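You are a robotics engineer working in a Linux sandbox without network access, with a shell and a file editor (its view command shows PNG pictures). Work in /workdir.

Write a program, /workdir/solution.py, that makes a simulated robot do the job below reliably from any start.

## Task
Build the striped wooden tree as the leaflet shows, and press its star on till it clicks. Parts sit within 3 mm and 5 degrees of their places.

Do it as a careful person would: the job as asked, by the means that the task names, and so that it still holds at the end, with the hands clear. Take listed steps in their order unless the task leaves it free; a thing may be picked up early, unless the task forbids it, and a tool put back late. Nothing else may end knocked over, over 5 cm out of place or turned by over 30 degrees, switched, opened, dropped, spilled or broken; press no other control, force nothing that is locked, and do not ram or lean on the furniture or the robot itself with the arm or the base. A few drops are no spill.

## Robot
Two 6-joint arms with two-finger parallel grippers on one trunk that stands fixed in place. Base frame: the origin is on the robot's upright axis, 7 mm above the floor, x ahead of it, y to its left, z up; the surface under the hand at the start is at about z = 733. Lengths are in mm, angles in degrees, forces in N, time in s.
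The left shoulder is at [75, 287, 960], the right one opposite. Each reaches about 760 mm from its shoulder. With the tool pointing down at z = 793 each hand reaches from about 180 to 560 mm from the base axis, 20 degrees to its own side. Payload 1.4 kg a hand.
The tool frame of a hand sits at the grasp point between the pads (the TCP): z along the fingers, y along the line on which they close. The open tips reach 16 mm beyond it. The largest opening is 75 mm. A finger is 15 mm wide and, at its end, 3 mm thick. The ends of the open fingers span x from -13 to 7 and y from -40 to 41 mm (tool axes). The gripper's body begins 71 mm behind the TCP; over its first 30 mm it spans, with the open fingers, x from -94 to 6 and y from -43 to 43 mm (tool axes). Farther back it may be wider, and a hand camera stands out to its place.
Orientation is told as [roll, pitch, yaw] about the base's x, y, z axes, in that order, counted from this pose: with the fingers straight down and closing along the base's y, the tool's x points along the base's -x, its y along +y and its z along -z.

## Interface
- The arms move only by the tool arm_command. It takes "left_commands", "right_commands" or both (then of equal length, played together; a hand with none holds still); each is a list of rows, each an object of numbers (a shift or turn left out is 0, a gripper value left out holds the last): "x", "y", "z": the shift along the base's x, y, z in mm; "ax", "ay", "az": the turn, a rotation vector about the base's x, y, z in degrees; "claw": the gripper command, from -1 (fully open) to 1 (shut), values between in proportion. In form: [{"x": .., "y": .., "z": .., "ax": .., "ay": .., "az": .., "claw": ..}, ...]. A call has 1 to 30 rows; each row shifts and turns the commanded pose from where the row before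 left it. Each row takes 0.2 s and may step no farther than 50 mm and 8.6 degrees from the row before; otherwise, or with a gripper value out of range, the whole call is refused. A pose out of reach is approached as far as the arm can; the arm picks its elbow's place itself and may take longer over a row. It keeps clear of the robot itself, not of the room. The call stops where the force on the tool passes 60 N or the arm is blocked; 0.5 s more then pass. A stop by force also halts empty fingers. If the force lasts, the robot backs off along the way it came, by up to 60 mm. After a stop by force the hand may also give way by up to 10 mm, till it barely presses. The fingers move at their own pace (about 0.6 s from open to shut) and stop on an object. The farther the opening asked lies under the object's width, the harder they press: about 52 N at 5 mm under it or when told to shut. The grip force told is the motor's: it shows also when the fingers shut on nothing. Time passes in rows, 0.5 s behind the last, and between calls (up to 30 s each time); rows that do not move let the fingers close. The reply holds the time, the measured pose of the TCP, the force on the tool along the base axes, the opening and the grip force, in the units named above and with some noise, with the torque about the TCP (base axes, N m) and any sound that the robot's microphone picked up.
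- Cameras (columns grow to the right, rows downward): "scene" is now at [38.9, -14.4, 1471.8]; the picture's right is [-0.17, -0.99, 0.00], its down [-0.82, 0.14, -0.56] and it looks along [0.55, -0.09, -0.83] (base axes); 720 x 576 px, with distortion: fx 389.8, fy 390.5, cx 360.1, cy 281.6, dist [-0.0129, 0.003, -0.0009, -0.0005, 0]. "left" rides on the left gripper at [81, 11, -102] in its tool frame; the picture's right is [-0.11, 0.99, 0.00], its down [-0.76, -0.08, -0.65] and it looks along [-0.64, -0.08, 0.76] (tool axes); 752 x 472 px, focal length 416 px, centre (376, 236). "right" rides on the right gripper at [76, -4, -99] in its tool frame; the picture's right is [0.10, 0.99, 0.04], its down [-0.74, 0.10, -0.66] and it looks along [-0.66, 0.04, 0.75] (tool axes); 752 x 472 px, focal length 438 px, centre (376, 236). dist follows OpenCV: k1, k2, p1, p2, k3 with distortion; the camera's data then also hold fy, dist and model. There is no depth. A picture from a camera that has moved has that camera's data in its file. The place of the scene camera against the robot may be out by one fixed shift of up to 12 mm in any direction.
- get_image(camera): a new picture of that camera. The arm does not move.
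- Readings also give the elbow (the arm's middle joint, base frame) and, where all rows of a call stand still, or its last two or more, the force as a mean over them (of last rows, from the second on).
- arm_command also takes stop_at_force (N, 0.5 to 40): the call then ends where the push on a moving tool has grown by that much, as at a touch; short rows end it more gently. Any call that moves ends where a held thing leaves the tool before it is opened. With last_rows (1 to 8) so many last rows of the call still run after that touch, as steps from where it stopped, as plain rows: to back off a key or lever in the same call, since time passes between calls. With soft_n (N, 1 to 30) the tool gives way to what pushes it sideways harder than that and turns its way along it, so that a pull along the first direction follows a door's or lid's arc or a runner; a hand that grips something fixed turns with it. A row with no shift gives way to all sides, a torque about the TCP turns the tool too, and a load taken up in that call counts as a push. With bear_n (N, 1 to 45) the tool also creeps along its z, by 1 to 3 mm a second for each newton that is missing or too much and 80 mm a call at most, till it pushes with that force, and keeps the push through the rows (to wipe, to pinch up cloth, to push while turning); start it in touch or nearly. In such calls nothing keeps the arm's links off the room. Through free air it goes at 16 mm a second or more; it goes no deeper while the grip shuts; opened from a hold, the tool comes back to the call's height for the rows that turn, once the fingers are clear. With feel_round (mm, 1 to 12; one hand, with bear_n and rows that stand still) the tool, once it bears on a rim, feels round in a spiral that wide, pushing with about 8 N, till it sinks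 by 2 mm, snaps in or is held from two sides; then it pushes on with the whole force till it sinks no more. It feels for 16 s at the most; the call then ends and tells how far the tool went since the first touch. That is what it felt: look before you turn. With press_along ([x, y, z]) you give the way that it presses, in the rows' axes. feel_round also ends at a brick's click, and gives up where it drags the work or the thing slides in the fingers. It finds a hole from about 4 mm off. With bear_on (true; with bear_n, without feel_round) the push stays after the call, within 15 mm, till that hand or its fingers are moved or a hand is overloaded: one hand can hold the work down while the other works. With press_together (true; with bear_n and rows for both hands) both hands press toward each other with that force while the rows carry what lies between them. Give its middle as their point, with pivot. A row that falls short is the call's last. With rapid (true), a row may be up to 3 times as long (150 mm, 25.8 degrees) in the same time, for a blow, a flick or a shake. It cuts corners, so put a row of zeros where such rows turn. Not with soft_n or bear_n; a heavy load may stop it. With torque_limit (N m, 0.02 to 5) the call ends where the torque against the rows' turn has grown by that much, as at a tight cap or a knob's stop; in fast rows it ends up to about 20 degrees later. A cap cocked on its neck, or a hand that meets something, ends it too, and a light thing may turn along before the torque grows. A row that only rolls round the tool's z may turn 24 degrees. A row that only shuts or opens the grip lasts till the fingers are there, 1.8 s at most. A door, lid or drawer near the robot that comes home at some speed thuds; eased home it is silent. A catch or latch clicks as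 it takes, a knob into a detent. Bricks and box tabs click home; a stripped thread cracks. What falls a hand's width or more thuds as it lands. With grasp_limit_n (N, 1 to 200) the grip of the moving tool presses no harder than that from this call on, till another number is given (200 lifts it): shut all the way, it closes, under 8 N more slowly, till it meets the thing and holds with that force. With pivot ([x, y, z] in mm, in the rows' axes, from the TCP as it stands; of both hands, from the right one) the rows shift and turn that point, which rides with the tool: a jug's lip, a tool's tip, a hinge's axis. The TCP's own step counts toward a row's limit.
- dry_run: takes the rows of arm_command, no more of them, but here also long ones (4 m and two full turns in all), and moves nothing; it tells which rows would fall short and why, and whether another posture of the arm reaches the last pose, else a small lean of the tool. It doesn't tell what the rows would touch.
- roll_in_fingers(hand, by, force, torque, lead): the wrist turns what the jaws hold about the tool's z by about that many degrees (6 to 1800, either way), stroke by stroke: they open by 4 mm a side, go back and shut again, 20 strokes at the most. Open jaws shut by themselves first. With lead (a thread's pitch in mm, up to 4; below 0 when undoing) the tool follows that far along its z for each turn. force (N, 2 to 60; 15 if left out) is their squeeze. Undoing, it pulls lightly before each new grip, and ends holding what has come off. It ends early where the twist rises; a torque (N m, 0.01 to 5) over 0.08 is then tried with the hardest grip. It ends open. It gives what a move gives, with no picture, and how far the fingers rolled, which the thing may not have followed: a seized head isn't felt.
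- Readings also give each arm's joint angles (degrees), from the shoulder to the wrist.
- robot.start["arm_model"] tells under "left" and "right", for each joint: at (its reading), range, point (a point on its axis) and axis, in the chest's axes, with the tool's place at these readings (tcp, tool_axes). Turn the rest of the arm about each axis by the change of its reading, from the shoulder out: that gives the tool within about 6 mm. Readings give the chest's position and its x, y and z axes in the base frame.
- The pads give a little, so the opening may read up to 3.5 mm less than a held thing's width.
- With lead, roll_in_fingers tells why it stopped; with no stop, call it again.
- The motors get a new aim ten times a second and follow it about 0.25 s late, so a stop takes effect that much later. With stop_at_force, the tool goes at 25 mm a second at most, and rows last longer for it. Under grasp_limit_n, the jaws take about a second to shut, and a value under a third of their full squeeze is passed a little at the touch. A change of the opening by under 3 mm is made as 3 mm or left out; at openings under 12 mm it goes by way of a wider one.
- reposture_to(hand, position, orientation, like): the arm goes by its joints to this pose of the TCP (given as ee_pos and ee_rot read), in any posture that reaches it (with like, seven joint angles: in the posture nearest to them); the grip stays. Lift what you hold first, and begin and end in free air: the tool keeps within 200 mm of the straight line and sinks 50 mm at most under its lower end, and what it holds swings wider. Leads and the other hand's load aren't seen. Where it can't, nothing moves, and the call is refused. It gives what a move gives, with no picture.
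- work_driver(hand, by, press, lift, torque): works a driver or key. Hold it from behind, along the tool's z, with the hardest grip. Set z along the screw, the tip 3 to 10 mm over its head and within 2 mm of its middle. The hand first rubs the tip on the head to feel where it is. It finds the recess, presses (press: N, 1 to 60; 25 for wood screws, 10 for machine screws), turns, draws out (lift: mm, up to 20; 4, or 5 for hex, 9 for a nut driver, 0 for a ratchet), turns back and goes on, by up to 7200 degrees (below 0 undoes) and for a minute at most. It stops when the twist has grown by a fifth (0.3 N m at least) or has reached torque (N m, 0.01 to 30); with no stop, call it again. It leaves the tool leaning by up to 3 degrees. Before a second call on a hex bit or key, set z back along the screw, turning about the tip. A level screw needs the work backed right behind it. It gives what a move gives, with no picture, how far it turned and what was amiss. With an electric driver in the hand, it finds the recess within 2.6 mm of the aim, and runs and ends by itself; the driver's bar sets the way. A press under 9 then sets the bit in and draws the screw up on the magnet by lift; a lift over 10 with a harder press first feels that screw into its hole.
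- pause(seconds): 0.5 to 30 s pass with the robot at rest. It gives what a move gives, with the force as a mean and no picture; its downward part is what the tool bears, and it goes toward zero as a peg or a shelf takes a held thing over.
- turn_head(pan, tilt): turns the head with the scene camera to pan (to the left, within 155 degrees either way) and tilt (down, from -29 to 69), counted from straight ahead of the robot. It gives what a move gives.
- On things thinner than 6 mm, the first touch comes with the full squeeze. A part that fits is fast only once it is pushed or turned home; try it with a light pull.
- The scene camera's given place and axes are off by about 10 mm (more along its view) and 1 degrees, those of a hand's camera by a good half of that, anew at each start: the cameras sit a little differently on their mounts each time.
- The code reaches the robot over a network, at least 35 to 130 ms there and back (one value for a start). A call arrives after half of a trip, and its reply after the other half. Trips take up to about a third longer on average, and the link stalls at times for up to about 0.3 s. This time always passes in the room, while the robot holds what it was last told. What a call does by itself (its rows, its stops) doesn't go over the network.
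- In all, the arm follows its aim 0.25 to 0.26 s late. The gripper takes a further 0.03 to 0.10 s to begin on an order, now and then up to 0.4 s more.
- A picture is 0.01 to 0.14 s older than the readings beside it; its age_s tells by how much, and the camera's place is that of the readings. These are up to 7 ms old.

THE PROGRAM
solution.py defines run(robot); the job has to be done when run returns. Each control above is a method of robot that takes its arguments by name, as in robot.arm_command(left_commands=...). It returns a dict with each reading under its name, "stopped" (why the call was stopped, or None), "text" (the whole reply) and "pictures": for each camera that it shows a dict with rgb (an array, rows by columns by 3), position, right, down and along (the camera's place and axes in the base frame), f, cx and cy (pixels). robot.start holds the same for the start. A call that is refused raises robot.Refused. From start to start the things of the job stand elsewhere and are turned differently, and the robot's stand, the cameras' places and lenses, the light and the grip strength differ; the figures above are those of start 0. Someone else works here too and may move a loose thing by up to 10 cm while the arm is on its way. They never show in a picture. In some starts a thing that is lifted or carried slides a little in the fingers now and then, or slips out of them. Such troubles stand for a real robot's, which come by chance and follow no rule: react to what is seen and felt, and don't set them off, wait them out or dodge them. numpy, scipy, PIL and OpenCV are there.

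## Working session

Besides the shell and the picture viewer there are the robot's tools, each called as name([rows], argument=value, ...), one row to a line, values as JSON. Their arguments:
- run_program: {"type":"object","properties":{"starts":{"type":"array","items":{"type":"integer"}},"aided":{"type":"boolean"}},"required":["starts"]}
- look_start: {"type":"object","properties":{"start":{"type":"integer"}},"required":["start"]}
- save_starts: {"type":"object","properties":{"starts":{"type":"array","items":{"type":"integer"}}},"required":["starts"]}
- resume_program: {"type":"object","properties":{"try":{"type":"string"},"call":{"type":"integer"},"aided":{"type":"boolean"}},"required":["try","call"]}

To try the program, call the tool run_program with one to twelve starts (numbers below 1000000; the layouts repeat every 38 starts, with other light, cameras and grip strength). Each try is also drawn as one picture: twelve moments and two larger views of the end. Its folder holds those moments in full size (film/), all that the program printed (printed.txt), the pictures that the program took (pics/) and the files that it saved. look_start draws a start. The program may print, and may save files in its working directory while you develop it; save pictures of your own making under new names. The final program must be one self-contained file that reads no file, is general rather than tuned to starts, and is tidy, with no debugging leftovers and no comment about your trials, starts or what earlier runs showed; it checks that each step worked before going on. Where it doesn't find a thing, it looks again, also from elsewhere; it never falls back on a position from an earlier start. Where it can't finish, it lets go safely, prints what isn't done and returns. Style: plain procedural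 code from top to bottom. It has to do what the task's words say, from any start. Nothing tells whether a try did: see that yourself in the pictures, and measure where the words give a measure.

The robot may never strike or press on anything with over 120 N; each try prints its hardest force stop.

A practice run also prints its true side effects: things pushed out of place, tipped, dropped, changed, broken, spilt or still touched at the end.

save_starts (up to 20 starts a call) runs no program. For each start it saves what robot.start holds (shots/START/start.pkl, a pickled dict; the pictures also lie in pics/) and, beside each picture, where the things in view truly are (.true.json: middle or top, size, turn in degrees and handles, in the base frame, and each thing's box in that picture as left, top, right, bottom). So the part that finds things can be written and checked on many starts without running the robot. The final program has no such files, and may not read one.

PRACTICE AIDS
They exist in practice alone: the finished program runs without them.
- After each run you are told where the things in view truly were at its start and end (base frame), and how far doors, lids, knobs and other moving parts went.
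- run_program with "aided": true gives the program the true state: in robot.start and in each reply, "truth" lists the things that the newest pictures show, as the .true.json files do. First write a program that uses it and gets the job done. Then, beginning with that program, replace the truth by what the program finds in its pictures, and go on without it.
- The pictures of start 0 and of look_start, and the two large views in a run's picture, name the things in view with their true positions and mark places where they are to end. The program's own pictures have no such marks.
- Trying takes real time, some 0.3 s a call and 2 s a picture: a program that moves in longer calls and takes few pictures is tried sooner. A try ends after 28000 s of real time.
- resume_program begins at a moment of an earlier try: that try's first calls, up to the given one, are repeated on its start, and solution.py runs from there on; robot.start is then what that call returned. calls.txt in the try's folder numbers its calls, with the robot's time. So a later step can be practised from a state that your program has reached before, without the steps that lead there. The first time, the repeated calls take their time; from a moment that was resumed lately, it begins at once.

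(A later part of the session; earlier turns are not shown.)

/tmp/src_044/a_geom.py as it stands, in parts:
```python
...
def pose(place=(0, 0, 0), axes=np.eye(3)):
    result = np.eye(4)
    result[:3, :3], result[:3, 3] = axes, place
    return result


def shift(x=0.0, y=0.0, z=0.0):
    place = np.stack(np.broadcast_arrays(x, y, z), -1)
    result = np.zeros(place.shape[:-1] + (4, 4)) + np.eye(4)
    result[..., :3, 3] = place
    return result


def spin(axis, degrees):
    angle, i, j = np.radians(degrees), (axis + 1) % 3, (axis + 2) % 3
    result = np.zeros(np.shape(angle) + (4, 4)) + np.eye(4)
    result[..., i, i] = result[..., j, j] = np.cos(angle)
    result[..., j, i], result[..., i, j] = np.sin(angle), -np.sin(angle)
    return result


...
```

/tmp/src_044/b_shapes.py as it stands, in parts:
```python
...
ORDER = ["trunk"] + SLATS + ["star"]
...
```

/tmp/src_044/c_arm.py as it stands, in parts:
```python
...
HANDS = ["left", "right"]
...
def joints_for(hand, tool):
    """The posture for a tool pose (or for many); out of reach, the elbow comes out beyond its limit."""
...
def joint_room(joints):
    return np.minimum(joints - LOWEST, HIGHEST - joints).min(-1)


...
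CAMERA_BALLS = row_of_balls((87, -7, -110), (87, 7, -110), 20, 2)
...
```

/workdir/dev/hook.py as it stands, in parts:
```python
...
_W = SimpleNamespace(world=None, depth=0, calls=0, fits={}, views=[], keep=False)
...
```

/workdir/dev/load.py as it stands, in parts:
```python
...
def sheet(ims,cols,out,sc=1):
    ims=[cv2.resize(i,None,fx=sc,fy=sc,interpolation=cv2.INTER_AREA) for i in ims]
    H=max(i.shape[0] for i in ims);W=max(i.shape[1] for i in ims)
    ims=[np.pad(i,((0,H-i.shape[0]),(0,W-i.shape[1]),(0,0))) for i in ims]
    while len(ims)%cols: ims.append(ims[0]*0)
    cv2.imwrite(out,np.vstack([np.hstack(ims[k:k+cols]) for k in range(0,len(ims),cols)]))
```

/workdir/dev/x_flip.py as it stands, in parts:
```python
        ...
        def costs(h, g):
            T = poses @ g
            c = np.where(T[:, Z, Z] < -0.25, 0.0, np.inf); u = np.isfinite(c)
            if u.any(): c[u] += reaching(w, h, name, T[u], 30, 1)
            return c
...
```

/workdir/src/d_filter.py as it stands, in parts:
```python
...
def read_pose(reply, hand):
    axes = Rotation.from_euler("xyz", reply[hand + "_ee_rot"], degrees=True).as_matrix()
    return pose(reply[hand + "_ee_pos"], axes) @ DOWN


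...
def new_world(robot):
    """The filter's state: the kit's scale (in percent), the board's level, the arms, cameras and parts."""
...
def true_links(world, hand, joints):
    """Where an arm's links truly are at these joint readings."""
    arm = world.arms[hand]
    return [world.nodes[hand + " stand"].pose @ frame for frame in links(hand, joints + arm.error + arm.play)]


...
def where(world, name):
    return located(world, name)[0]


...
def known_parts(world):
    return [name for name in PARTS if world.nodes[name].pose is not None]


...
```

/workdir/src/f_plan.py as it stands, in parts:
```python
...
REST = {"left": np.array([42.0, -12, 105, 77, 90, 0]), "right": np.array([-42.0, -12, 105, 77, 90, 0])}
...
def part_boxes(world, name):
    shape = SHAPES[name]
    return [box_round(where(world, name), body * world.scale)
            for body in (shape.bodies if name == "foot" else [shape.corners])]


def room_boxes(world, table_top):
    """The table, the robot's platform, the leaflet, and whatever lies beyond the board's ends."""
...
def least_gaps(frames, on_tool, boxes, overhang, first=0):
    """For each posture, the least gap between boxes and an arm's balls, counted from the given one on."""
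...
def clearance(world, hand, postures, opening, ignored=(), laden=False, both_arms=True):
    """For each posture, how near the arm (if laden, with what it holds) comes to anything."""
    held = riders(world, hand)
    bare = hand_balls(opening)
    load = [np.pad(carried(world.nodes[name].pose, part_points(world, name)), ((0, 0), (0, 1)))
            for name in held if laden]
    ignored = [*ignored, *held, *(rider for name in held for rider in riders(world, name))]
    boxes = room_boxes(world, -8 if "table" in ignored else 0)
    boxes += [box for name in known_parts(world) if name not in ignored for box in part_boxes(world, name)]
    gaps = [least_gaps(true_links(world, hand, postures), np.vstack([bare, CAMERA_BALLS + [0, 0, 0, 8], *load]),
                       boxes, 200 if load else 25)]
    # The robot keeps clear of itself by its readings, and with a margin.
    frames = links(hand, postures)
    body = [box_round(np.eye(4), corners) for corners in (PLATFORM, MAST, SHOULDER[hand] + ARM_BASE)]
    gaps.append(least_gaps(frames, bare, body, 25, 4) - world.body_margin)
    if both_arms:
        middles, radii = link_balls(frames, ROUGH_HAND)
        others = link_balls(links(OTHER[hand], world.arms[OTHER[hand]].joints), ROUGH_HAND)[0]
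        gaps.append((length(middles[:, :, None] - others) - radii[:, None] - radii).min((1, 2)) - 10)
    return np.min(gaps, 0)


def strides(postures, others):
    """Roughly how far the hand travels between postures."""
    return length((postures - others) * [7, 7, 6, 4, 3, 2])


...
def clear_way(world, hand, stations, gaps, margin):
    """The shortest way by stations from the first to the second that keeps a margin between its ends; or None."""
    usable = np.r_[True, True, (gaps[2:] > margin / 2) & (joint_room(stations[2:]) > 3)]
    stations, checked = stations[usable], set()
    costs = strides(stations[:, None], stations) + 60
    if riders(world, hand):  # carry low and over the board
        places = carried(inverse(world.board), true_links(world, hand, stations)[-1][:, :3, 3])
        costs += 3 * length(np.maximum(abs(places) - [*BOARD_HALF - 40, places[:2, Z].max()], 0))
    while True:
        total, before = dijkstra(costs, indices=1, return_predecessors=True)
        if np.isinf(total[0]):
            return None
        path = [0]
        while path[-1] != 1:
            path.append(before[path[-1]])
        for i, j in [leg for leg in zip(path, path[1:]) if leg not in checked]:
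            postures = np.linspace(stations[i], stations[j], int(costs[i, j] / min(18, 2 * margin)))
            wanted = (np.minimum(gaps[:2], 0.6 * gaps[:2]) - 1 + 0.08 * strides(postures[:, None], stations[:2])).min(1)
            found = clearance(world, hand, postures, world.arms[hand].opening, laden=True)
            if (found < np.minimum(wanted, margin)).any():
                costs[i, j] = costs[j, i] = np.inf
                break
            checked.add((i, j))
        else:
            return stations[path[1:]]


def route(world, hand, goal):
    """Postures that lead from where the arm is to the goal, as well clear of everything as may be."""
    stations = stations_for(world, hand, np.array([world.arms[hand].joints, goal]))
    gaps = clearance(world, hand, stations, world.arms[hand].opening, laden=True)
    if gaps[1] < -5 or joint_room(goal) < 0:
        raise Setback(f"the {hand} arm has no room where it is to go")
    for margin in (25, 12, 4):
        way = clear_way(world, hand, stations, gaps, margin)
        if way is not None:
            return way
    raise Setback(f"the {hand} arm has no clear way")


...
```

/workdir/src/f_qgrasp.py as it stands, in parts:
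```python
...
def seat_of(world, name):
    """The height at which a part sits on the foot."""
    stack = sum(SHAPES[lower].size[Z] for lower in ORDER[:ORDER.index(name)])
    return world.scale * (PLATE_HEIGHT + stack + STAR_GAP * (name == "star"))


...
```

```bash
cd /workdir && cat src/f_qgrasp.py; cat dev/sum.sh dev/log.sh
```

```text
# ---------------------------------------------------------------- choosing grasps and places

# Turns and leans by which the hand may meet a part askew, the mildest first.
ASKEW = [grid([0], [0]), grid((-18, 18), [0]), grid((-35, 35), [0]), grid((-20, 0, 20), (-12, 12)),
         grid((-45, -25, 0, 25, 45), (-20, 20))]
# Turns about the pads and lifts by which the hand may be eased where it can't set a part down squarely.
EASED = spin(Y, [0, 0, 0, -12, 12, -30, 30]) @ shift(z=-np.array([0, 5, 12, 20, 20, 35, 35]))
HOPELESS = 60


def upright(world, name):
    return tilt_of(where(world, name)) < 35


def loose_parts(world):
    return [name for name in ORDER if name in riders(world, None)]


def next_part(world):
    return next((name for name in ORDER if name not in riders(world, "foot")), None)


def grasps_for(world, name, turn=0, lean=0):
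    """Poses of the tool in a part's frame, with the pads at two of the faces that stand upright."""
    top = where(world, name)[Z, :3]
    top = np.sign(top) * (abs(top) == abs(top).max())
    along = np.eye(3)[Z if top[X] or (name == "star" and top[Y]) else X]
    axes = np.c_[along, np.cross(top, along), top]
    long, _, high = abs(SHAPES[name].size @ axes) * world.scale
    resting = pose((0, 0, SHAPES[name].size[Z] * world.scale / 2), axes) @ shift(z=-high / 2)
    sides, tilts = (0, 180), (-28, -20, -10, 0, 10, 20, 28, 35, 41, 46)
    if name == "foot":
        sides, spots, tilts, height = (0, 90, 180, 270), [0], (0, 15, 30, 45, 60), high - 20
    elif name == "star" and top[Z]:
        spots, height = [0], STAR_MIDDLE * world.scale - 2
    elif name == "star":  # lying flat, it is taken in the notches under its arms
        spots, tilts, height = [-7], (10, 20, 25, 30, 35, 41), 10.5
    elif name == "trunk":
        sides, spots, tilts, height = (0, 90, 180, 270), (-10, 0, 10), tilts + (50, 53), high - 4
    else:
        spots = np.linspace(-1, 1, 5) * max(long / 2 - 20 - abs(turn) / 3, 4)
        height = 12.5 if top[Z] > 0 else high - 1.5
    side, spot, tilt = grid(sides, spots, tilts).T
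    spot = spot * np.where(side % 180, 0.5, np.cos(np.radians(side)))
    return (resting @ spin(Z, side) @ shift(spot, 0, height + abs(lean) / 5) @ spin(Z, turn) @ spin(X, lean)
            @ spin(Y, -tilt) @ DOWN @ shift(z=-8))


def grip_width(world, name, grasp):
    """How wide a part is between the pads."""
    size = {"foot": [13.5, 6.6, 0], "star": [STAR_WAIST, STAR_THICKNESS, 0]}.get(name, SHAPES[name].size)
    return np.take(size, abs(grasp[..., :3, Y]).argmax(-1)) * world.scale


def clear_opening(world, name, grasps, gap):
    """The opening at which the fingers can leave a part; held by its waist, the star's arms are in their way."""
    by_the_waist = name == "star" and (abs(grasps[..., X, Y]) > 0.7).any()
    return WIDEST if by_the_waist else grip_width(world, name, grasps).max() + gap


def seat_of(world, name):
    """The height at which a part sits on the foot."""
    stack = sum(SHAPES[lower].size[Z] for lower in ORDER[:ORDER.index(name)])
    return world.scale * (PLATE_HEIGHT + stack + STAR_GAP * (name == "star"))


def lowest_hold(world, name, grasps):
    """How far down the post a part can be led before the post's top would meet the hand."""
    balls = hand_balls(WIDEST)
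    middles, radii = carried(grasps, balls[:, :3]), balls[:, 3]
    over = (abs(middles[..., X]) < 12 + radii) & (abs(middles[..., Y]) < 9 + radii)
    roof = np.where(over, middles[..., Z] - radii, np.inf).min(-1)
    return np.maximum(seat_of(world, name), POST_TOP * world.scale - roof + 3)


def softness(hand, postures):
    """How far the tool's command has to lead for each newton with which it pushes down."""
    pushing = postures + lead_for(hand, postures, (0, 0, 0), (0, 0, -1))
    return length((links(hand, pushing)[-1] - links(hand, postures)[-1])[:, :3, 3])


def threading(world, hand, name, grasps):
    """For each way round and each grasp, the cost of leading the part down the post, and of pressing the star.

    A stretched arm is hard to nudge, and a wrist that gives sideways lets the part skid off the post's tip."""
    low, tree = lowest_hold(world, name, grasps), ["foot", name] + riders(world, "foot")
    costs = np.tile(((low - seat_of(world, name)) / 25) ** 1.5 + 2 * world.arms[hand].tries, (2, 1))
    for way, height in itertools.product((0, 1), (POST_TOP * world.scale + HOVER, low)):
        postures = readings_for(world, hand, where(world, "foot") @ shift(z=height) @ spin(Z, 180 * way) @ grasps)
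        wrist_give = lead_for(hand, postures, inverse(grasps)[:, :3, 3], (0, 0, 1))[:, 4]
        costs[way] += 4 * ramp(postures[:, 2], 54, 38) + 2 * ramp(abs(wrist_give), 0.45, 0.85)
        costs[way] += cramp(world, hand, postures, 45, 2, 8, ignored=tree, both_arms=False)
        if name == "star":
            costs[way] += 0.6 * np.maximum(softness(hand, postures) - 4.5, 0)
    return np.where((grasps[:, Z, Z] < -0.4) & (abs(grasps[:, Z, Y]) < 0.1), costs, np.inf)


def backed_off(tool, distance=65):
    """Where the tool waits over a grasp."""
    return shift(*np.moveaxis(distance * unit([0, 0, 2] - tool[..., :3, Z]), -1, 0)) @ tool


def reaching(world, hand, name, tools, opening, lowest=6):
    """For each tool pose at a part, the cost of coming down to it with open fingers; only their tips may graze."""
    balls = hand_balls(opening)
    heights = carried(tools, balls[:, :3])[..., Z] - balls[:, 3] - world.level
    costs = np.where(heights[:, balls[:, Z] < -20].min(1) > lowest, 0, np.inf)
    for distance, least, ample, share in ((0, 3, 14, 1), (32, 3, 14, 0.1), (65, 6, 20, 1)):
        usable = np.isfinite(costs)
        postures = readings_for(world, hand, backed_off(tools[usable], distance))
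        costs[usable] += share * cramp(world, hand, postures, opening, least, ample, both_arms=False,
                                       ignored=[name, "table"])
    return costs


def swings_free(world, name, approaches, grasps):
    """Whether a part that is met askew touches nothing as the closing fingers turn it square."""
    frame, steps = where(world, name), [step_between(np.eye(4), swing) for swing in approaches @ inverse(grasps)]
    return np.all([free_room(world, name, np.array([nudged(frame, share * step) for step in steps]))[0] > 4
                   for share in (0.4, 0.8, 1.15)], 0)


def best_grasp(world, name, onward, askew=ASKEW):
    """The best way to take a part, given the cost of what each hand is to do with each grasp; or None."""
    grasps = grasps_for(world, name)
    after = {hand: onward(hand, grasps) for hand in HANDS}
    for level, slants in enumerate(askew):
        plans = []
        for hand, (turn, lean) in itertools.product(HANDS, slants):
            usable = np.flatnonzero(np.isfinite(after[hand]))
            if len(usable):
                approaches = grasps_for(world, name, turn, lean)[usable]
                openings = np.minimum(grip_width(world, name, grasps[usable]) + 20 + abs(turn) / 2, WIDEST)
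                costs = reaching(world, hand, name, where(world, name) @ approaches, openings.max())
                costs += after[hand][usable] + 3 * level
                if level and np.isfinite(costs).any():
                    costs[~swings_free(world, name, approaches, grasps[usable])] = np.inf
                i = costs.argmin()
                plans.append(SimpleNamespace(name=name, hand=hand, grasp=approaches[i], opening=openings[i],
                                             width=grip_width(world, name, grasps[usable[i]]), cost=costs[i]))
        if any(np.isfinite(plan.cost) for plan in plans):
            return min(plans, key=lambda plan: plan.cost)
    return None


def direct_grasp(world, name):
    """A way to take a part so that it can go straight onto the post."""
    return best_grasp(world, name, lambda hand, grasps: threading(world, hand, name, grasps).min(0), ASKEW[:1])


def effort(world, name):
    """How hard it is to get a part from where it lies onto the post."""
    plan = (direct_grasp(world, name)
            or best_grasp(world, name, lambda _, grasps: np.where(grasps[:, Z, Z] < -0.55, 15, 40)))
    return plan.cost if plan else HOPELESS


def free_room(world, name, places):
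    """For each place of a part, how far it would lie from the other things and from the board's rim."""
    points = part_points(world, name)
    points = points[points[:, Z] < 70]
    rim = (BOARD_HALF * world.scale - abs(carried(inverse(world.board) @ places, points)[..., :2])).min((1, 2))
    if name == "foot":
        points = np.vstack([points, part_points(world, SLATS[0]) + [0, 0, seat_of(world, SLATS[0])]])
    boxes = [box for other in known_parts(world) if other not in [name] + riders(world, name)
             for box in part_boxes(world, other)]
    if world.peg is not None:
        boxes.append(box_round(world.board @ world.peg, grid((-24, 24), (-24, 24), (0, 10))))
    gaps = [box_gaps(carried(places, points), box).min(1) for box in boxes]
    return np.min(gaps + [np.full(len(places), 200)], 0), rim


def free_places(world, name):
    """Different free places on the board for a part, the likeliest first; the foot's suit both hands."""
    if name == "foot":
        x, y, yaw = grid(range(300, 531, 10), range(-120, 121, 10), range(-36, 37, 12)).T
        reach = np.hypot(x - SHOULDER["left"][X], abs(y) + SHOULDER["left"][Y])
        costs = np.maximum(reach - 440, 0) / 30 + ramp(x, 360, 300) + abs(yaw) / 20
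    else:
        x, y, side, yaw = grid(range(270, 581, 20), range(-460, 461, 20), (-1, 1), (-30, 0, 30)).T
        away = np.c_[x - SHOULDER["left"][X], y - side * SHOULDER["left"][Y]]
        costs = abs(length(away) - 410) / 60 + abs(yaw) / 40 + length(np.c_[x, y] - where(world, name)[:2, 3]) / 200
        yaw = yaw + np.degrees(np.arctan2(away[:, Y], away[:, X]))
    places = shift(x, y, world.level) @ spin(Z, yaw)
    gaps, rim = free_room(world, name, places)
    costs = np.where((gaps > 9) & (rim > 5), costs + 4 * ramp(gaps, 55, 9) ** 2, np.inf)
    chosen = []
    while len(chosen) < 14 and np.isfinite(costs.min()):
        i = costs.argmin()
        chosen.append(i)
        costs[np.hypot(np.hypot(x - x[i], y - y[i]), yaw - yaw[i]) < (40 if name == "foot" else 70)] = np.inf
    return places[chosen]


def effort_after(world, name, place):
    """The effort that a part at this place leaves: for the foot that of the whole tree, else of the next steps."""
    future = copy.copy(world)
    future.nodes = copy.deepcopy(world.nodes)
    future.nodes[name].parent, future.nodes[name].pose = None, place
    if name != "foot":
        return sum(effort(future, part) for part in loose_parts(future) if part in (name, next_part(world)))
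    total = 0
    for part in ORDER:
        total += effort(future, part) if part in loose_parts(future) else 0
        future.nodes[part].parent, future.nodes[part].pose = "foot", shift(z=seat_of(world, part))
    return total


def places_for(world, name):
    """Places for a part, each with its cost."""
    places = free_places(world, name)
    costs = np.arange(len(places)) / 3
    if name == "star":  # it may also be laid flat, with its top toward the robot
        flat = places @ shift(z=-world.level) @ spin(Z, -90) @ lying(world, name, spin(X, 90))
        roomy = free_room(world, name, flat)[0] > 9
        places, costs = np.vstack([places, flat[roomy]]), np.r_[costs, costs[roomy] + 10]
    return places, costs + [effort_after(world, name, place) for place in places]


def slants_for(name, grasps):
    """The slants at which a part may be let go, each with its cost for each grasp.

    A block that can't be set upright is let go on an edge, so that it tips over one face further."""
    if name in SLATS:
        needed = np.select([grasps[:, Z, Z] > 0.6, abs(grasps[:, Z, Y]) > 0.7], [113, 36], 0)
        return [(spin(X, roll), np.where(needed == abs(roll), 6 * abs(grasps[:, X, Z]) * (needed > 0), np.inf))
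                for roll in {*needed, *-needed}]
    on_edge = {"trunk": [*spin(X, [31, -31, 149, -149]), *spin(Y, [41, -41, 139, -139])],
               "star": spin(X, [6, -6]), "foot": []}[name]
    return [(np.eye(4), np.zeros(len(grasps)))] + [(slant, np.full(len(grasps), 5.0)) for slant in on_edge]


def setting_down(world, hand, name, grasps, places, costs):
    """For each grasp, the least cost of setting a part down and the part's pose then."""
    poses, totals = [], []
    for (place, cost), way, (slant, extra) in itertools.product(zip(places, costs), (0, 180), slants_for(name, grasps)):
        poses.append(place @ spin(Z, way) @ shift(z=-world.level) @ lying(world, name, slant))
        tools = poses[-1] @ grasps
        totals.append(np.where(tools[:, Z, Z] < -0.25, cost + extra, np.inf))
        usable = np.isfinite(totals[-1])
        if usable.any():
            gap, lowest = (6, 1) if tilt_of(slant) else (14, 6)
            opening = clear_opening(world, name, grasps[usable], gap)
            totals[-1][usable] += reaching(world, hand, name, tools[usable], opening, lowest)
    if not poses:
        raise Setback(f"there is no free place for the {name} part")
    return np.min(totals, 0), np.array(poses)[np.argmin(totals, 0)]


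def moving_grasp(world, name, places):
    """A way to take a part so that it can be set down at one of the places."""
    return best_grasp(world, name, lambda hand, grasps: setting_down(world, hand, name, grasps, *places)[0])
# usage: sum.sh 028 : setbacks and odd events of each try of a run
for d in /workdir/runs/$1_*; do echo "== ${d##*/}"; W=${W:-110} sh /workdir/dev/log.sh ${d##*/} | grep 'SETB\|>>>\|Error\|drag\|scan\|inspect\|===' | grep -v ">>> \[('stopped\|>>> \[('[a-z]* hand out\|'snap'" | sed 's/^\( *[0-9]*\) *[0-9]* */\1 /; s/SETBACK /! /' | head -${N:-16}; done
grep -v '^  File\|^    [a-z~]\|^     *[~^]\|^Traceback' /workdir/runs/$1/out.txt | cut -c1-${W:-190}
```

```bash
cd /workdir && cat dev/load.py | head -40; cat > dev/t50.py <<'EOF'
exec(open('/workdir/dev/load.py').read())
np.set_printoptions(precision=1,suppress=True,linewidth=200)
st=pickle.load(open('/workdir/shots/10/start.pkl','rb'))
def mk(err=np.zeros(6)):
    w=new_world(SimpleNamespace(start=st))
    w.level=740.;w.scale=1.0
    w.board=shift(352,-65)@spin(Z,-3)
    w.nodes['foot'].pose=shift(246,-31,740)@spin(Z,-7)
    for n in ORDER[:6]:
        w.nodes[n].parent='foot';w.nodes[n].pose=shift(z=seat_of(w,n))
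    rep={'left_ee_pos':[200.3,-31.0,924.7],'left_ee_rot':[-2.4,-30.1,-6.0],'right_ee_pos':[291.9,-229.4,949.3],'right_ee_rot':[2.7,-39.1,94.8]}
    for h in HANDS: w.arms[h].joints=joints_for(h,read_pose(rep,h))
    w.arms['left'].opening=43.5
    w.arms['left'].error=err
    # keep the tool where it is read
    d=rep['left_ee_pos']-where(w,'left')[:3,3]
    w.nodes['left stand'].pose=pose(d)
    return w
if __name__=='__main__':
  rng=np.random.default_rng(0)
  for k in range(8):
    w=mk(rng.normal(0,1,6)*[.6,.6,.9,2.5,2.5,2.5]*(k>0))
    w.nodes['left stand'].pose=pose(rng.normal(0,3,3)*(k>0))@w.nodes['left stand'].pose
    way=route(w,'left',REST['left'])
    P=np.linspace(w.arms['left'].joints,REST['left'],100)
    print(len(way),clearance(w,'left',P,43.5)[:24])
    if k==0: print(true_links(w,'left',P)[-1][:24:2,:3,3], strides(P[0],P[-1]))
EOF
python dev/t50.py
```

```text
import glob,pickle,json,sys,time,os
for _f in sorted(glob.glob('/workdir/src/*.py')): exec(compile(open(_f).read(),_f,'exec'))
np.set_printoptions(precision=2,suppress=True,linewidth=190)
if 'DRAG' not in globals(): DRAG=STICK=np.zeros(6)
def short(n): return n.split()[0] if 'slat' in n else n.split()[-1]
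def truths(st):
    T={}
    for k in('scene','left','right'):
        for t in json.load(open(f'/workdir/shots/{st}/pics/000_{k}.true.json'))['things']: T[short(t['name'])]=t
    return T
def middle(w,n):
    c=carried(where(w,n),np.array([[0,0,SHAPES[n].size[2]*w.scale/2]]))[0];return c
def draw(w,v,fits=None,cover=True):
    im=np.ascontiguousarray(v.shot['rgb'][...,::-1]).copy()
    if cover:
        e=cv2.morphologyEx((v.cover<FAR).astype(np.uint8),cv2.MORPH_GRADIENT,np.ones((2,2)))>0;im[e]=(255,120,0)
        e=cv2.morphologyEx(board_area(w,v,0).astype(np.uint8),cv2.MORPH_GRADIENT,np.ones((2,2)))>0;im[e]=(0,255,255)
    for n,f in (fits or {}).items():
        if f is None: continue
        for u,m in zip(f.samples.pixels,f.met):
            x,y=np.round(u).astype(int);im[max(y,0):y+2,max(x,0):x+2]=(0,255,0) if m>.5 else (0,0,255)
    return im
def sheet(ims,cols,out,sc=1):
    ims=[cv2.resize(i,None,fx=sc,fy=sc,interpolation=cv2.INTER_AREA) for i in ims]
    H=max(i.shape[0] for i in ims);W=max(i.shape[1] for i in ims)
    ims=[np.pad(i,((0,H-i.shape[0]),(0,W-i.shape[1]),(0,0))) for i in ims]
    while len(ims)%cols: ims.append(ims[0]*0)
    cv2.imwrite(out,np.vstack([np.hstack(ims[k:k+cols]) for k in range(0,len(ims),cols)]))
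1 [-12.8  -7.   -1.2   4.4   4.2  -1.4  -4.2  -0.6   3.1   8.   11.5  16.8  21.8  27.   32.3  37.8  42.   42.   42.   42.   42.   42.   42.   42. ]
[[200.3 -31.  924.7]
 [211.6 -22.7 926.7]
 [222.5 -14.1 928.7]
 [233.   -5.1 930.7]
 [243.    4.3 932.8]
 [252.6  14.  934.8]
 [261.6  24.  936.8]
 [270.2  34.3 938.9]
 [278.3  44.8 940.9]
 [285.9  55.6 942.9]
 [293.1  66.6 945. ]
 [299.6  77.8 947.1]] 843.6933759935332
1 [-12.8  -7.   -1.2   4.4   3.5  -1.5  -4.2  -0.5   3.3   7.7  12.6  18.2  23.9  29.2  35.   41.1  42.   42.   42.   42.   42.   42.   42.   42. ]
1 [-12.8  -7.   -1.2   4.4   4.1  -1.7  -3.7  -1.2   2.7   6.8   9.6  13.5  18.7  23.7  28.6  33.8  38.9  42.   42.   42.   42.   42.   42.   42. ]
1 [-12.8  -7.   -1.2   4.4   2.4  -2.3  -3.    0.3   5.1   8.8  13.7  19.2  24.5  29.7  35.2  40.9  42.   42.   42.   42.   42.   42.   42.   42. ]
1 [-12.8  -7.   -1.2   4.4   3.2  -2.2  -4.    0.6   4.4   8.8  12.5  15.9  20.8  25.6  30.5  35.6  40.4  42.   42.   42.   42.   42.   42.   42. ]
1 [-12.8  -7.   -1.2   4.4   9.8   3.4  -2.3  -3.2   0.1   3.3   8.2  12.4  16.6  21.6  26.5  31.3  36.2  41.2  42.   42.   42.   42.   42.   42. ]
1 [-12.8  -7.   -1.2   4.4   8.2   2.2  -3.4  -2.6   1.1   5.1   9.1  14.2  19.3  24.7  29.6  34.7  40.2  42.   42.   42.   42.   42.   42.   42. ]
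1 [-12.8  -7.   -1.2   4.4   9.9   4.7  -0.8  -2.3   1.2   5.4  10.1  14.6  19.   24.1  29.3  34.2  39.3  42.   42.   42.   42.   42.   42.   42. ]
```

```bash
cd /workdir && nproc && cat > dev/routes.py <<'EOF'
# usage: routes.py run : pickles the arguments of each call of route
src=open('/workdir/dev/replay.py').read()
head,tail=src.split("want=list(")
exec(head)
CASES=[]
_route=route
def route(world,hand,goal):
    w=copy.copy(world); w.robot=None; w.reply=None; w.backdrop=None
    CASES.append((sys.argv[1],_W.calls,copy.deepcopy(w),hand,np.array(goal)))
    return _route(world,hand,goal)
exec("want=list("+tail)
os.makedirs('/tmp/routes',exist_ok=True)
pickle.dump(CASES,open('/tmp/routes/%s.pkl'%sys.argv[1],'wb'))
print(sys.argv[1],len(CASES),_W.calls)
EOF
ls -d runs/04[024]_* | xargs -n1 basename | OMP_NUM_THREADS=1 OPENBLAS_NUM_THREADS=1 timeout 560 xargs -P $(nproc) -n1 python dev/routes.py 2>&1 | tail -40
```

```text
2
040_start347 65 214
040_start343 47 288
040_start348 78 468
040_start349 80 528
040_start350 74 471
040_start351 87 542
040_start352 77 478
040_start353 74 440
040_start355 79 497
040_start354 102 716
040_start356 76 467
040_start357 88 530
042_start358 78 461
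042_start360 74 449
042_start359 97 592
042_start361 72 456
042_start362 82 507
042_start363 84 580
042_start364 82 518
```

```bash
cd /workdir && cp -r src /tmp/src_045 && ls -d runs/044_* | xargs -n1 basename | OMP_NUM_THREADS=1 OPENBLAS_NUM_THREADS=1 timeout 570 xargs -P 2 -n1 python dev/routes.py 2>&1 | tail -40; grep -n "clearance(" src/*.py
```

```text
044_start372 81 490
044_start373 77 550
044_start375 81 500
044_start374 88 496
044_start376 90 548
044_start377 93 545
044_start379 74 453
044_start378 83 483
044_start380 76 447
044_start381 78 477
044_start382 81 506
044_start383 74 437
src/f_plan.py:62:def clearance(world, hand, postures, opening, ignored=(), laden=False, both_arms=True):
src/f_plan.py:120:            found = clearance(world, hand, postures, world.arms[hand].opening, laden=True)
src/f_plan.py:132:    gaps = clearance(world, hand, stations, world.arms[hand].opening, laden=True)
src/f_plan.py:163:        gaps = clearance(world, hand, postures[room > 4], opening, **options)
```

```bash
cd /workdir && python - <<'EOF'
p='src/f_plan.py';s=open(p).read()
def rep(a,b):
    global s
    assert s.count(a)==1,a
    s=s.replace(a,b)
rep('''    """For each posture, how near the arm (if laden, with what it holds) comes to anything."""''',
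    '''    """For each posture, the gaps of the arm (if laden, with its load) to room, parts, own body and other arm."""''')
rep('''    boxes = room_boxes(world, -8 if "table" in ignored else 0)
    boxes += [box for name in known_parts(world) if name not in ignored for box in part_boxes(world, name)]
    gaps = [least_gaps(true_links(world, hand, postures), np.vstack([bare, CAMERA_BALLS + [0, 0, 0, 8], *load]),
                       boxes, 200 if load else 25)]
''','''    room = room_boxes(world, -8 if "table" in ignored else 0)
    parts = [box for name in known_parts(world) if name not in ignored for box in part_boxes(world, name)]
    frames, on_tool = true_links(world, hand, postures), np.vstack([bare, CAMERA_BALLS + [0, 0, 0, 8], *load])
    gaps = [least_gaps(frames, on_tool, boxes, 200 if load else 25) for boxes in (room, parts)]
''')
rep("    return np.min(gaps, 0)\n\n\ndef strides","    return np.transpose(gaps)\n\n\ndef strides")
rep('''    """The shortest way by stations from the first to the second that keeps a margin between its ends; or None."""
    usable = np.r_[True, True, (gaps[2:] > margin / 2) & (joint_room(stations[2:]) > 3)]''',
'''    """The shortest way by stations from the first to the second that keeps a margin between its ends; or None.

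    Near an end the way may be tighter, but only toward what that end is close to."""
    usable = np.r_[True, True, (gaps[2:].min(1) > margin / 2) & (joint_room(stations[2:]) > 3)]''')
rep('''            wanted = (np.minimum(gaps[:2], 0.6 * gaps[:2]) - 1 + 0.08 * strides(postures[:, None], stations[:2])).min(1)
''','''            from_ends = strides(postures[:, None], stations[:2])[..., None]
            wanted = (np.minimum(gaps[:2], 0.6 * gaps[:2]) - 1 + 0.08 * from_ends).min(1)
''')
rep("    if gaps[1] < -5 or","    if gaps[1].min() < -5 or")
rep("opening, **options)\n        costs[room","opening, **options).min(1)\n        costs[room")
open(p,'w').write(s)
EOF
cat > dev/t51.py <<'EOF'
import glob,pickle,sys,time
import numpy as np
def load(d):
    g={}
    for f in sorted(glob.glob(d+'/*.py')): exec(compile(open(f).read(),f,'exec'),g)
    return g
O,N=load('/tmp/src_045'),load('/workdir/src')
np.set_printoptions(precision=0,suppress=True,linewidth=200)
def ev(G,w,h,goal):
    t=time.process_time()
    try: way=G['route'](w,h,goal)
    except G['Setback'] as e: return None
    t=time.process_time()-t
    pts=np.vstack([w.arms[h].joints,way]);L=N['strides'](pts[1:],pts[:-1])
    P=np.vstack([np.linspace(a,b,int(l/9)+2) for a,b,l in zip(pts,pts[1:],L)])
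    c=N['clearance'](w,h,P,w.arms[h].opening,laden=True)
    return dict(n=len(way),L=L.sum(),low=c.min(0),ends=np.minimum(c[0],c[-1]),t=t)
R=[]
for f in sorted(glob.glob('/tmp/routes/*.pkl'))[int(sys.argv[1])::2]:
    for run,call,w,h,goal in pickle.load(open(f,'rb')):
        R.append((run,call,h,ev(O,w,h,goal),ev(N,w,h,goal)))
pickle.dump(R,open('/tmp/R%s.pkl'%sys.argv[1],'wb'))
EOF
cat > dev/t52.py <<'EOF'
import pickle,numpy as np
np.set_printoptions(precision=0,suppress=True,linewidth=200)
R=sum([pickle.load(open('/tmp/R%d.pkl'%i,'rb')) for i in (0,1)],[])
print(len(R))
for k,nm in((3,'old'),(4,'new')):
    ok=[r[k] for r in R if r[k]]
    print(nm,'fails',[(r[0],r[1]) for r in R if not r[k]],'legs',np.mean([o['n'] for o in ok]),'len',np.mean([o['L'] for o in ok]),'t',np.mean([o['t'] for o in ok]),max(o['t'] for o in ok))
    for lim in (0,4,8,12,16): print('  dips to parts under',lim,sum(o['low'][1]<min(lim,o['ends'][1]-3) for o in ok),' room',sum(o['low'][0]<min(lim,o['ends'][0]-3) for o in ok),' other arm',sum(o['low'][3]<min(lim,o['ends'][3]-3) for o in ok))
for r in R:
    if any(o and (o['low'][[0,1,3]]<np.minimum(9,o['ends'][[0,1,3]]-3)).any() for o in r[3:]): print(r[:3],*[(o['n'],round(o['L']),o['ends'],o['low']) if o else None for o in r[3:]])
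EOF
export OMP_NUM_THREADS=1 OPENBLAS_NUM_THREADS=1; python dev/t51.py 0 & python dev/t51.py 1; wait; python dev/t52.py | sed 's/array//g' | head -80
```

```text
2472
old fails [] legs 1.2698220064724919 len 499.32212507836033 t 0.05166111091423951 3.2394868120000098
  dips to parts under 0 0  room 0  other arm 0
  dips to parts under 4 0  room 0  other arm 0
  dips to parts under 8 2  room 0  other arm 0
  dips to parts under 12 14  room 0  other arm 0
  dips to parts under 16 48  room 1  other arm 1
new fails [] legs 1.2702265372168284 len 499.51034073248303 t 0.05231012109142402 3.5256088550000015
  dips to parts under 0 0  room 0  other arm 0
  dips to parts under 4 0  room 0  other arm 0
  dips to parts under 8 1  room 0  other arm 0
  dips to parts under 12 7  room 0  other arm 0
  dips to parts under 16 41  room 1  other arm 0
('040_start352', 56, 'left') (2, 453, ([ 44.,  30.,   8., 155.]), ([ 44.,   9.,   8., 155.])) (2, 455, ([ 44.,  30.,   8., 155.]), ([ 44.,  29.,   8., 155.]))
('040_start352', 79, 'left') (2, 867, ([60., 15., -1., 22.]), ([60.,  8., -1., 16.])) (2, 955, ([60., 15., -1., 22.]), ([60., 15., -1., 22.]))
('044_start373', 548, 'right') (1, 716, ([ 60.,  10.,  42., 263.]), ([ 60.,   7.,  42., 263.])) (1, 716, ([ 60.,  10.,  42., 263.]), ([ 60.,   7.,  42., 263.]))
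('044_start383', 122, 'left') (2, 731, ([60., 18., 42.,  5.]), ([60.,  8., 42.,  5.])) (2, 794, ([60., 18., 42.,  5.]), ([60., 16., 42.,  5.]))
('042_start359', 175, 'right') (1, 440, ([-39.,  30.,  42., 219.]), ([-39.,   8.,  42., 219.])) (2, 552, ([-39.,  30.,  42., 219.]), ([-39.,  21.,  42., 219.]))
```

```bash
cd /workdir && cat > dev/t53.py <<'EOF'
__name__='x';exec(open('/workdir/dev/t50.py').read())
rng=np.random.default_rng(0)
for k in range(8):
    w=mk(rng.normal(0,1,6)*[.6,.6,.9,2.5,2.5,2.5]*(k>0))
    w.nodes['left stand'].pose=pose(rng.normal(0,3,3)*(k>0))@w.nodes['left stand'].pose
    try: way=route(w,'left',REST['left'])
    except Setback as e: print(e);continue
    pts=np.vstack([w.arms['left'].joints,way])
    P=np.vstack([np.linspace(a,b,int(strides(a,b)/5)+2) for a,b in zip(pts,pts[1:])])
    c=clearance(w,'left',P,43.5)
    print(len(way),c[0],c.min(0),true_links(w,'left',pts)[-1][1,:3,3])
EOF
python dev/t53.py; python - <<'EOF'
import pickle,numpy as np
np.set_printoptions(precision=0,suppress=True,linewidth=200)
R=sum([pickle.load(open('/tmp/R%d.pkl'%i,'rb')) for i in (0,1)],[])
for r in R:
    o=r[4]
    if o['low'][1]<min(13,o['ends'][1]-3): print(r[:3],o['n'],o['ends'],o['low'])
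print('negative starts')
for r in R:
    o=r[4]
    if o['ends'].min()<0: print(r[:3],o['n'],o['ends'],o['low'],r[3]['low'])
EOF
```

```text
2 [ 60.   24.5 -12.8  77.3] [ 60.   22.7 -12.8  77.3] [ 238.     6.9 1070.6]
2 [ 60.   28.  -12.8  77.3] [ 60.   22.5 -12.8  77.3] [ 237.2   11.6 1079.8]
2 [ 60.   21.7 -12.8  77.3] [ 60.   21.6 -12.8  77.3] [ 239.7    4.5 1062.4]
2 [ 60.   24.6 -12.8  77.3] [ 60.   22.  -12.8  77.3] [ 240.3    9.9 1075.5]
2 [ 60.   21.2 -12.8  77.3] [ 60.   21.2 -12.8  77.3] [ 240.2    6.3 1062.2]
2 [ 60.   24.2 -12.8  77.3] [ 60.   24.1 -12.8  77.3] [ 235.4   -5.1 1061.9]
2 [ 60.   25.4 -12.8  77.3] [ 60.   18.5 -12.8  77.3] [243.1 -13.1 987.6]
2 [ 60.   27.  -12.8  77.3] [ 60.   26.8 -12.8  77.3] [ 231.3    1.8 1066.2]
('040_start354', 414, 'left') 2 [ 60.  16.  42. 314.] [ 60.  12.  42. 314.]
('040_start356', 356, 'right') 2 [60. 15. 42. 63.] [60. 12. 42. 63.]
('044_start373', 548, 'right') 1 [ 60.  10.  42. 263.] [ 60.   7.  42. 263.]
('044_start381', 347, 'right') 2 [60. 18. 42. 30.] [60. 13. 42. 30.]
('040_start349', 395, 'left') 2 [60. 16. 42. 15.] [60. 12. 42. 15.]
('040_start349', 436, 'left') 1 [60. 17. 42. 43.] [60. 11. 42. 43.]
('044_start374', 171, 'right') 1 [60. 15. 42. 14.] [60. 11. 42. 14.]
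('044_start374', 277, 'left') 1 [60. 20. 42. 58.] [60. 13. 42. 58.]
('044_start374', 379, 'right') 1 [60. 17. 42. 17.] [60. 10. 42. 17.]
('044_start376', 98, 'right') 2 [60. 15. 42. 28.] [60. 11. 42. 28.]
('044_start378', 332, 'left') 2 [60. 17. 42. 26.] [60. 12. 42. 26.]
negative starts
('040_start352', 79, 'left') 2 [60. 15. -1. 22.] [60. 15. -1. 22.] [60.  8. -1. 16.]
('040_start354', 325, 'right') 1 [60. 60. 42. -1.] [60. 60. 42. -1.] [60. 60. 42. -1.]
('042_start362', 218, 'right') 2 [ -5.  30.  42. 274.] [ -5.  27.  42. 274.] [ -5.  27.  42. 274.]
('044_start373', 175, 'right') 4 [ 45.  -2.  42. 230.] [ 45.  -2.  42. 230.] [ 45.  -2.  42. 230.]
('040_start351', 168, 'left') 2 [60. 23. 42. -7.] [60. 22. 42. -7.] [60. 22. 42. -7.]
('040_start353', 230, 'left') 3 [ 50.  -0.  42. 251.] [ 50.  -0.  42. 249.] [ 50.  -0.  42. 249.]
('042_start359', 175, 'right') 2 [-39.  30.  42. 219.] [-39.  21.  42. 219.] [-39.   8.  42. 219.]
('042_start363', 208, 'right') 1 [ -2.  60.  42. 505.] [ -2.  56.  42. 505.] [ -2.  56.  42. 505.]
('044_start374', 302, 'left') 1 [ -3.  60.  42. 457.] [ -3.  60.  42. 457.] [ -3.  60.  42. 457.]
('044_start380', 101, 'left') 2 [-12.  30.  42. 243.] [-12.  28.  42. 243.] [-12.  11.  42. 243.]
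```

```bash
cd /workdir && for s in 384 386 387 395; do echo == $s; cat runs/045_start$s/printed.txt; ls runs/045_start$s/pics | grep scene.png | tr '\n' ' '; echo; done
```

```text
== 384
Trying again: the purple part did not go onto the post
The tree is built and its star has clicked on.
000_scene.png 004_scene.png 038_scene.png 075_scene.png 119_scene.png 161_scene.png 207_scene.png 230_scene.png 278_scene.png 318_scene.png 363_scene.png 401_scene.png 431_scene.png 466_scene.png 494_scene.png 534_scene.png 553_scene.png 
== 386
Trying again: the pink part lies elsewhere than was thought
The tree is built and its star has clicked on.
000_scene.png 004_scene.png 040_scene.png 065_scene.png 112_scene.png 153_scene.png 195_scene.png 234_scene.png 270_scene.png 309_scene.png 348_scene.png 384_scene.png 394_scene.png 416_scene.png 433_scene.png 453_scene.png 
== 387
Trying again: the foot is not where it was
The tree is built and its star has clicked on.
000_scene.png 004_scene.png 038_scene.png 065_scene.png 126_scene.png 165_scene.png 204_scene.png 247_scene.png 289_scene.png 325_scene.png 362_scene.png 408_scene.png 448_scene.png 483_scene.png 
== 395
Trying again: the foot is not where it was
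Trying again: stopped in row 8 (left hand): the held thing left the tool
Trying again: stopped in row 8 (left hand): the held thing left the tool
Trying again: stopped in row 10 (right hand): the held thing left the tool
The tree is built and its star has clicked on.
000_scene.png 004_scene.png 038_scene.png 065_scene.png 116_scene.png 154_scene.png 202_scene.png 252_scene.png 273_scene.png 292_scene.png 311_scene.png 335_scene.png 380_scene.png 417_scene.png 457_scene.png 491_scene.png 509_scene.png 524_scene.png 562_scene.png 
```

```bash
cd /workdir && python - <<'EOF'
exec(open('/workdir/dev/load.py').read())
for s,lo,hi,out in((387,38,126,'a'),(395,38,116,'b')):
    ims=[]
    for p in sorted(glob.glob(f'runs/045_start{s}/pics/*.png')):
        n=int(os.path.basename(p).split('_')[0])
        if lo<=n<=hi:
            im=cv2.imread(p)
            if 'scene' not in p: im=im[::-1,::-1].copy()
            else: im=im[60:532]
            cv2.putText(im,os.path.basename(p),(5,40),0,1.4,(0,255,255),3);ims.append(im)
    print(len(ims));sheet(ims[:20],4,f'dev/{out}.png',.5)
EOF
sed -n 36,100p runs/045_start387/calls.txt | awk '{printf "%s:%s:%s ", $1,$2,substr($4,1,3)}'; echo; sed -n 36,100p runs/045_start395/calls.txt | awk '{printf "%s:%s:%s ", $1,$2,substr($4,1,3)}'
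```

```text
22
22
36:77.9:get 37:80.8:arm 38:80.9:get 39:82.3:arm 40:83.7:arm 41:86.4:arm 42:86.5:get 43:89.5:arm 44:89.7:get 45:92.8:arm 46:94.1:arm 47:95.5:arm 48:98.0:arm 49:104.0:arm 50:105.4:arm 51:105.5:get 52:112.0:arm 53:112.9:arm 54:113.0:get 55:114.6:arm 56:117.4:arm 57:117.6:get 58:120.9:arm 59:121.1:get 60:122.5:arm 61:123.7:arm 62:125.1:arm 63:127.8:arm 64:127.9:get 65:131.0:arm 66:132.8:arm 67:138.7:arm 68:138.8:get 69:139.1:get 70:142.2:arm 71:142.3:get 72:142.6:get 73:144.0:arm 74:145.2:arm 75:146.4:arm 76:147.7:arm 77:148.9:arm 78:150.3:arm 79:151.5:arm 80:152.7:arm 81:154.0:arm 82:155.2:arm 83:155.3:get 84:155.6:get 85:157.0:arm 86:158.2:arm 87:159.4:arm 88:160.7:arm 89:161.9:arm 90:162.0:get 91:162.3:get 92:163.7:arm 93:164.9:arm 94:167.9:arm 95:169.2:arm 96:172.2:arm 97:173.4:arm 98:173.6:get 99:173.8:get 100:177.0:arm 
36:76.5:get 37:79.3:arm 38:79.4:get 39:80.6:arm 40:82.0:arm 41:84.4:arm 42:84.5:get 43:88.9:arm 44:91.1:arm 45:91.2:get 46:94.4:arm 47:95.8:arm 48:98.4:arm 49:103.1:arm 50:104.5:arm 51:104.6:get 52:109.9:arm 53:110.7:arm 54:110.8:get 55:112.4:arm 56:115.3:arm 57:117.5:arm 58:117.6:get 59:120.5:arm 60:120.6:get 61:122.0:arm 62:123.4:arm 63:125.8:arm 64:125.9:get 65:128.3:arm 66:132.2:arm 67:134.2:arm 68:139.6:arm 69:139.7:get 70:139.9:get 71:143.3:arm 72:144.5:arm 73:144.7:get 74:144.8:get 75:146.2:arm 76:147.4:arm 77:148.6:arm 78:148.7:get 79:148.9:get 80:150.2:arm 81:150.3:get 82:150.5:get 83:151.9:arm 84:153.1:arm 85:156.2:arm 86:157.4:arm 87:160.4:arm 88:161.6:arm 89:161.7:get 90:162.1:get 91:165.3:arm 92:166.1:arm 93:171.5:arm 94:171.6:get 95:177.3:arm 96:177.3:get 97:177.5:get 98:181.3:arm 99:182.6:arm 100:183.8:arm 
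```

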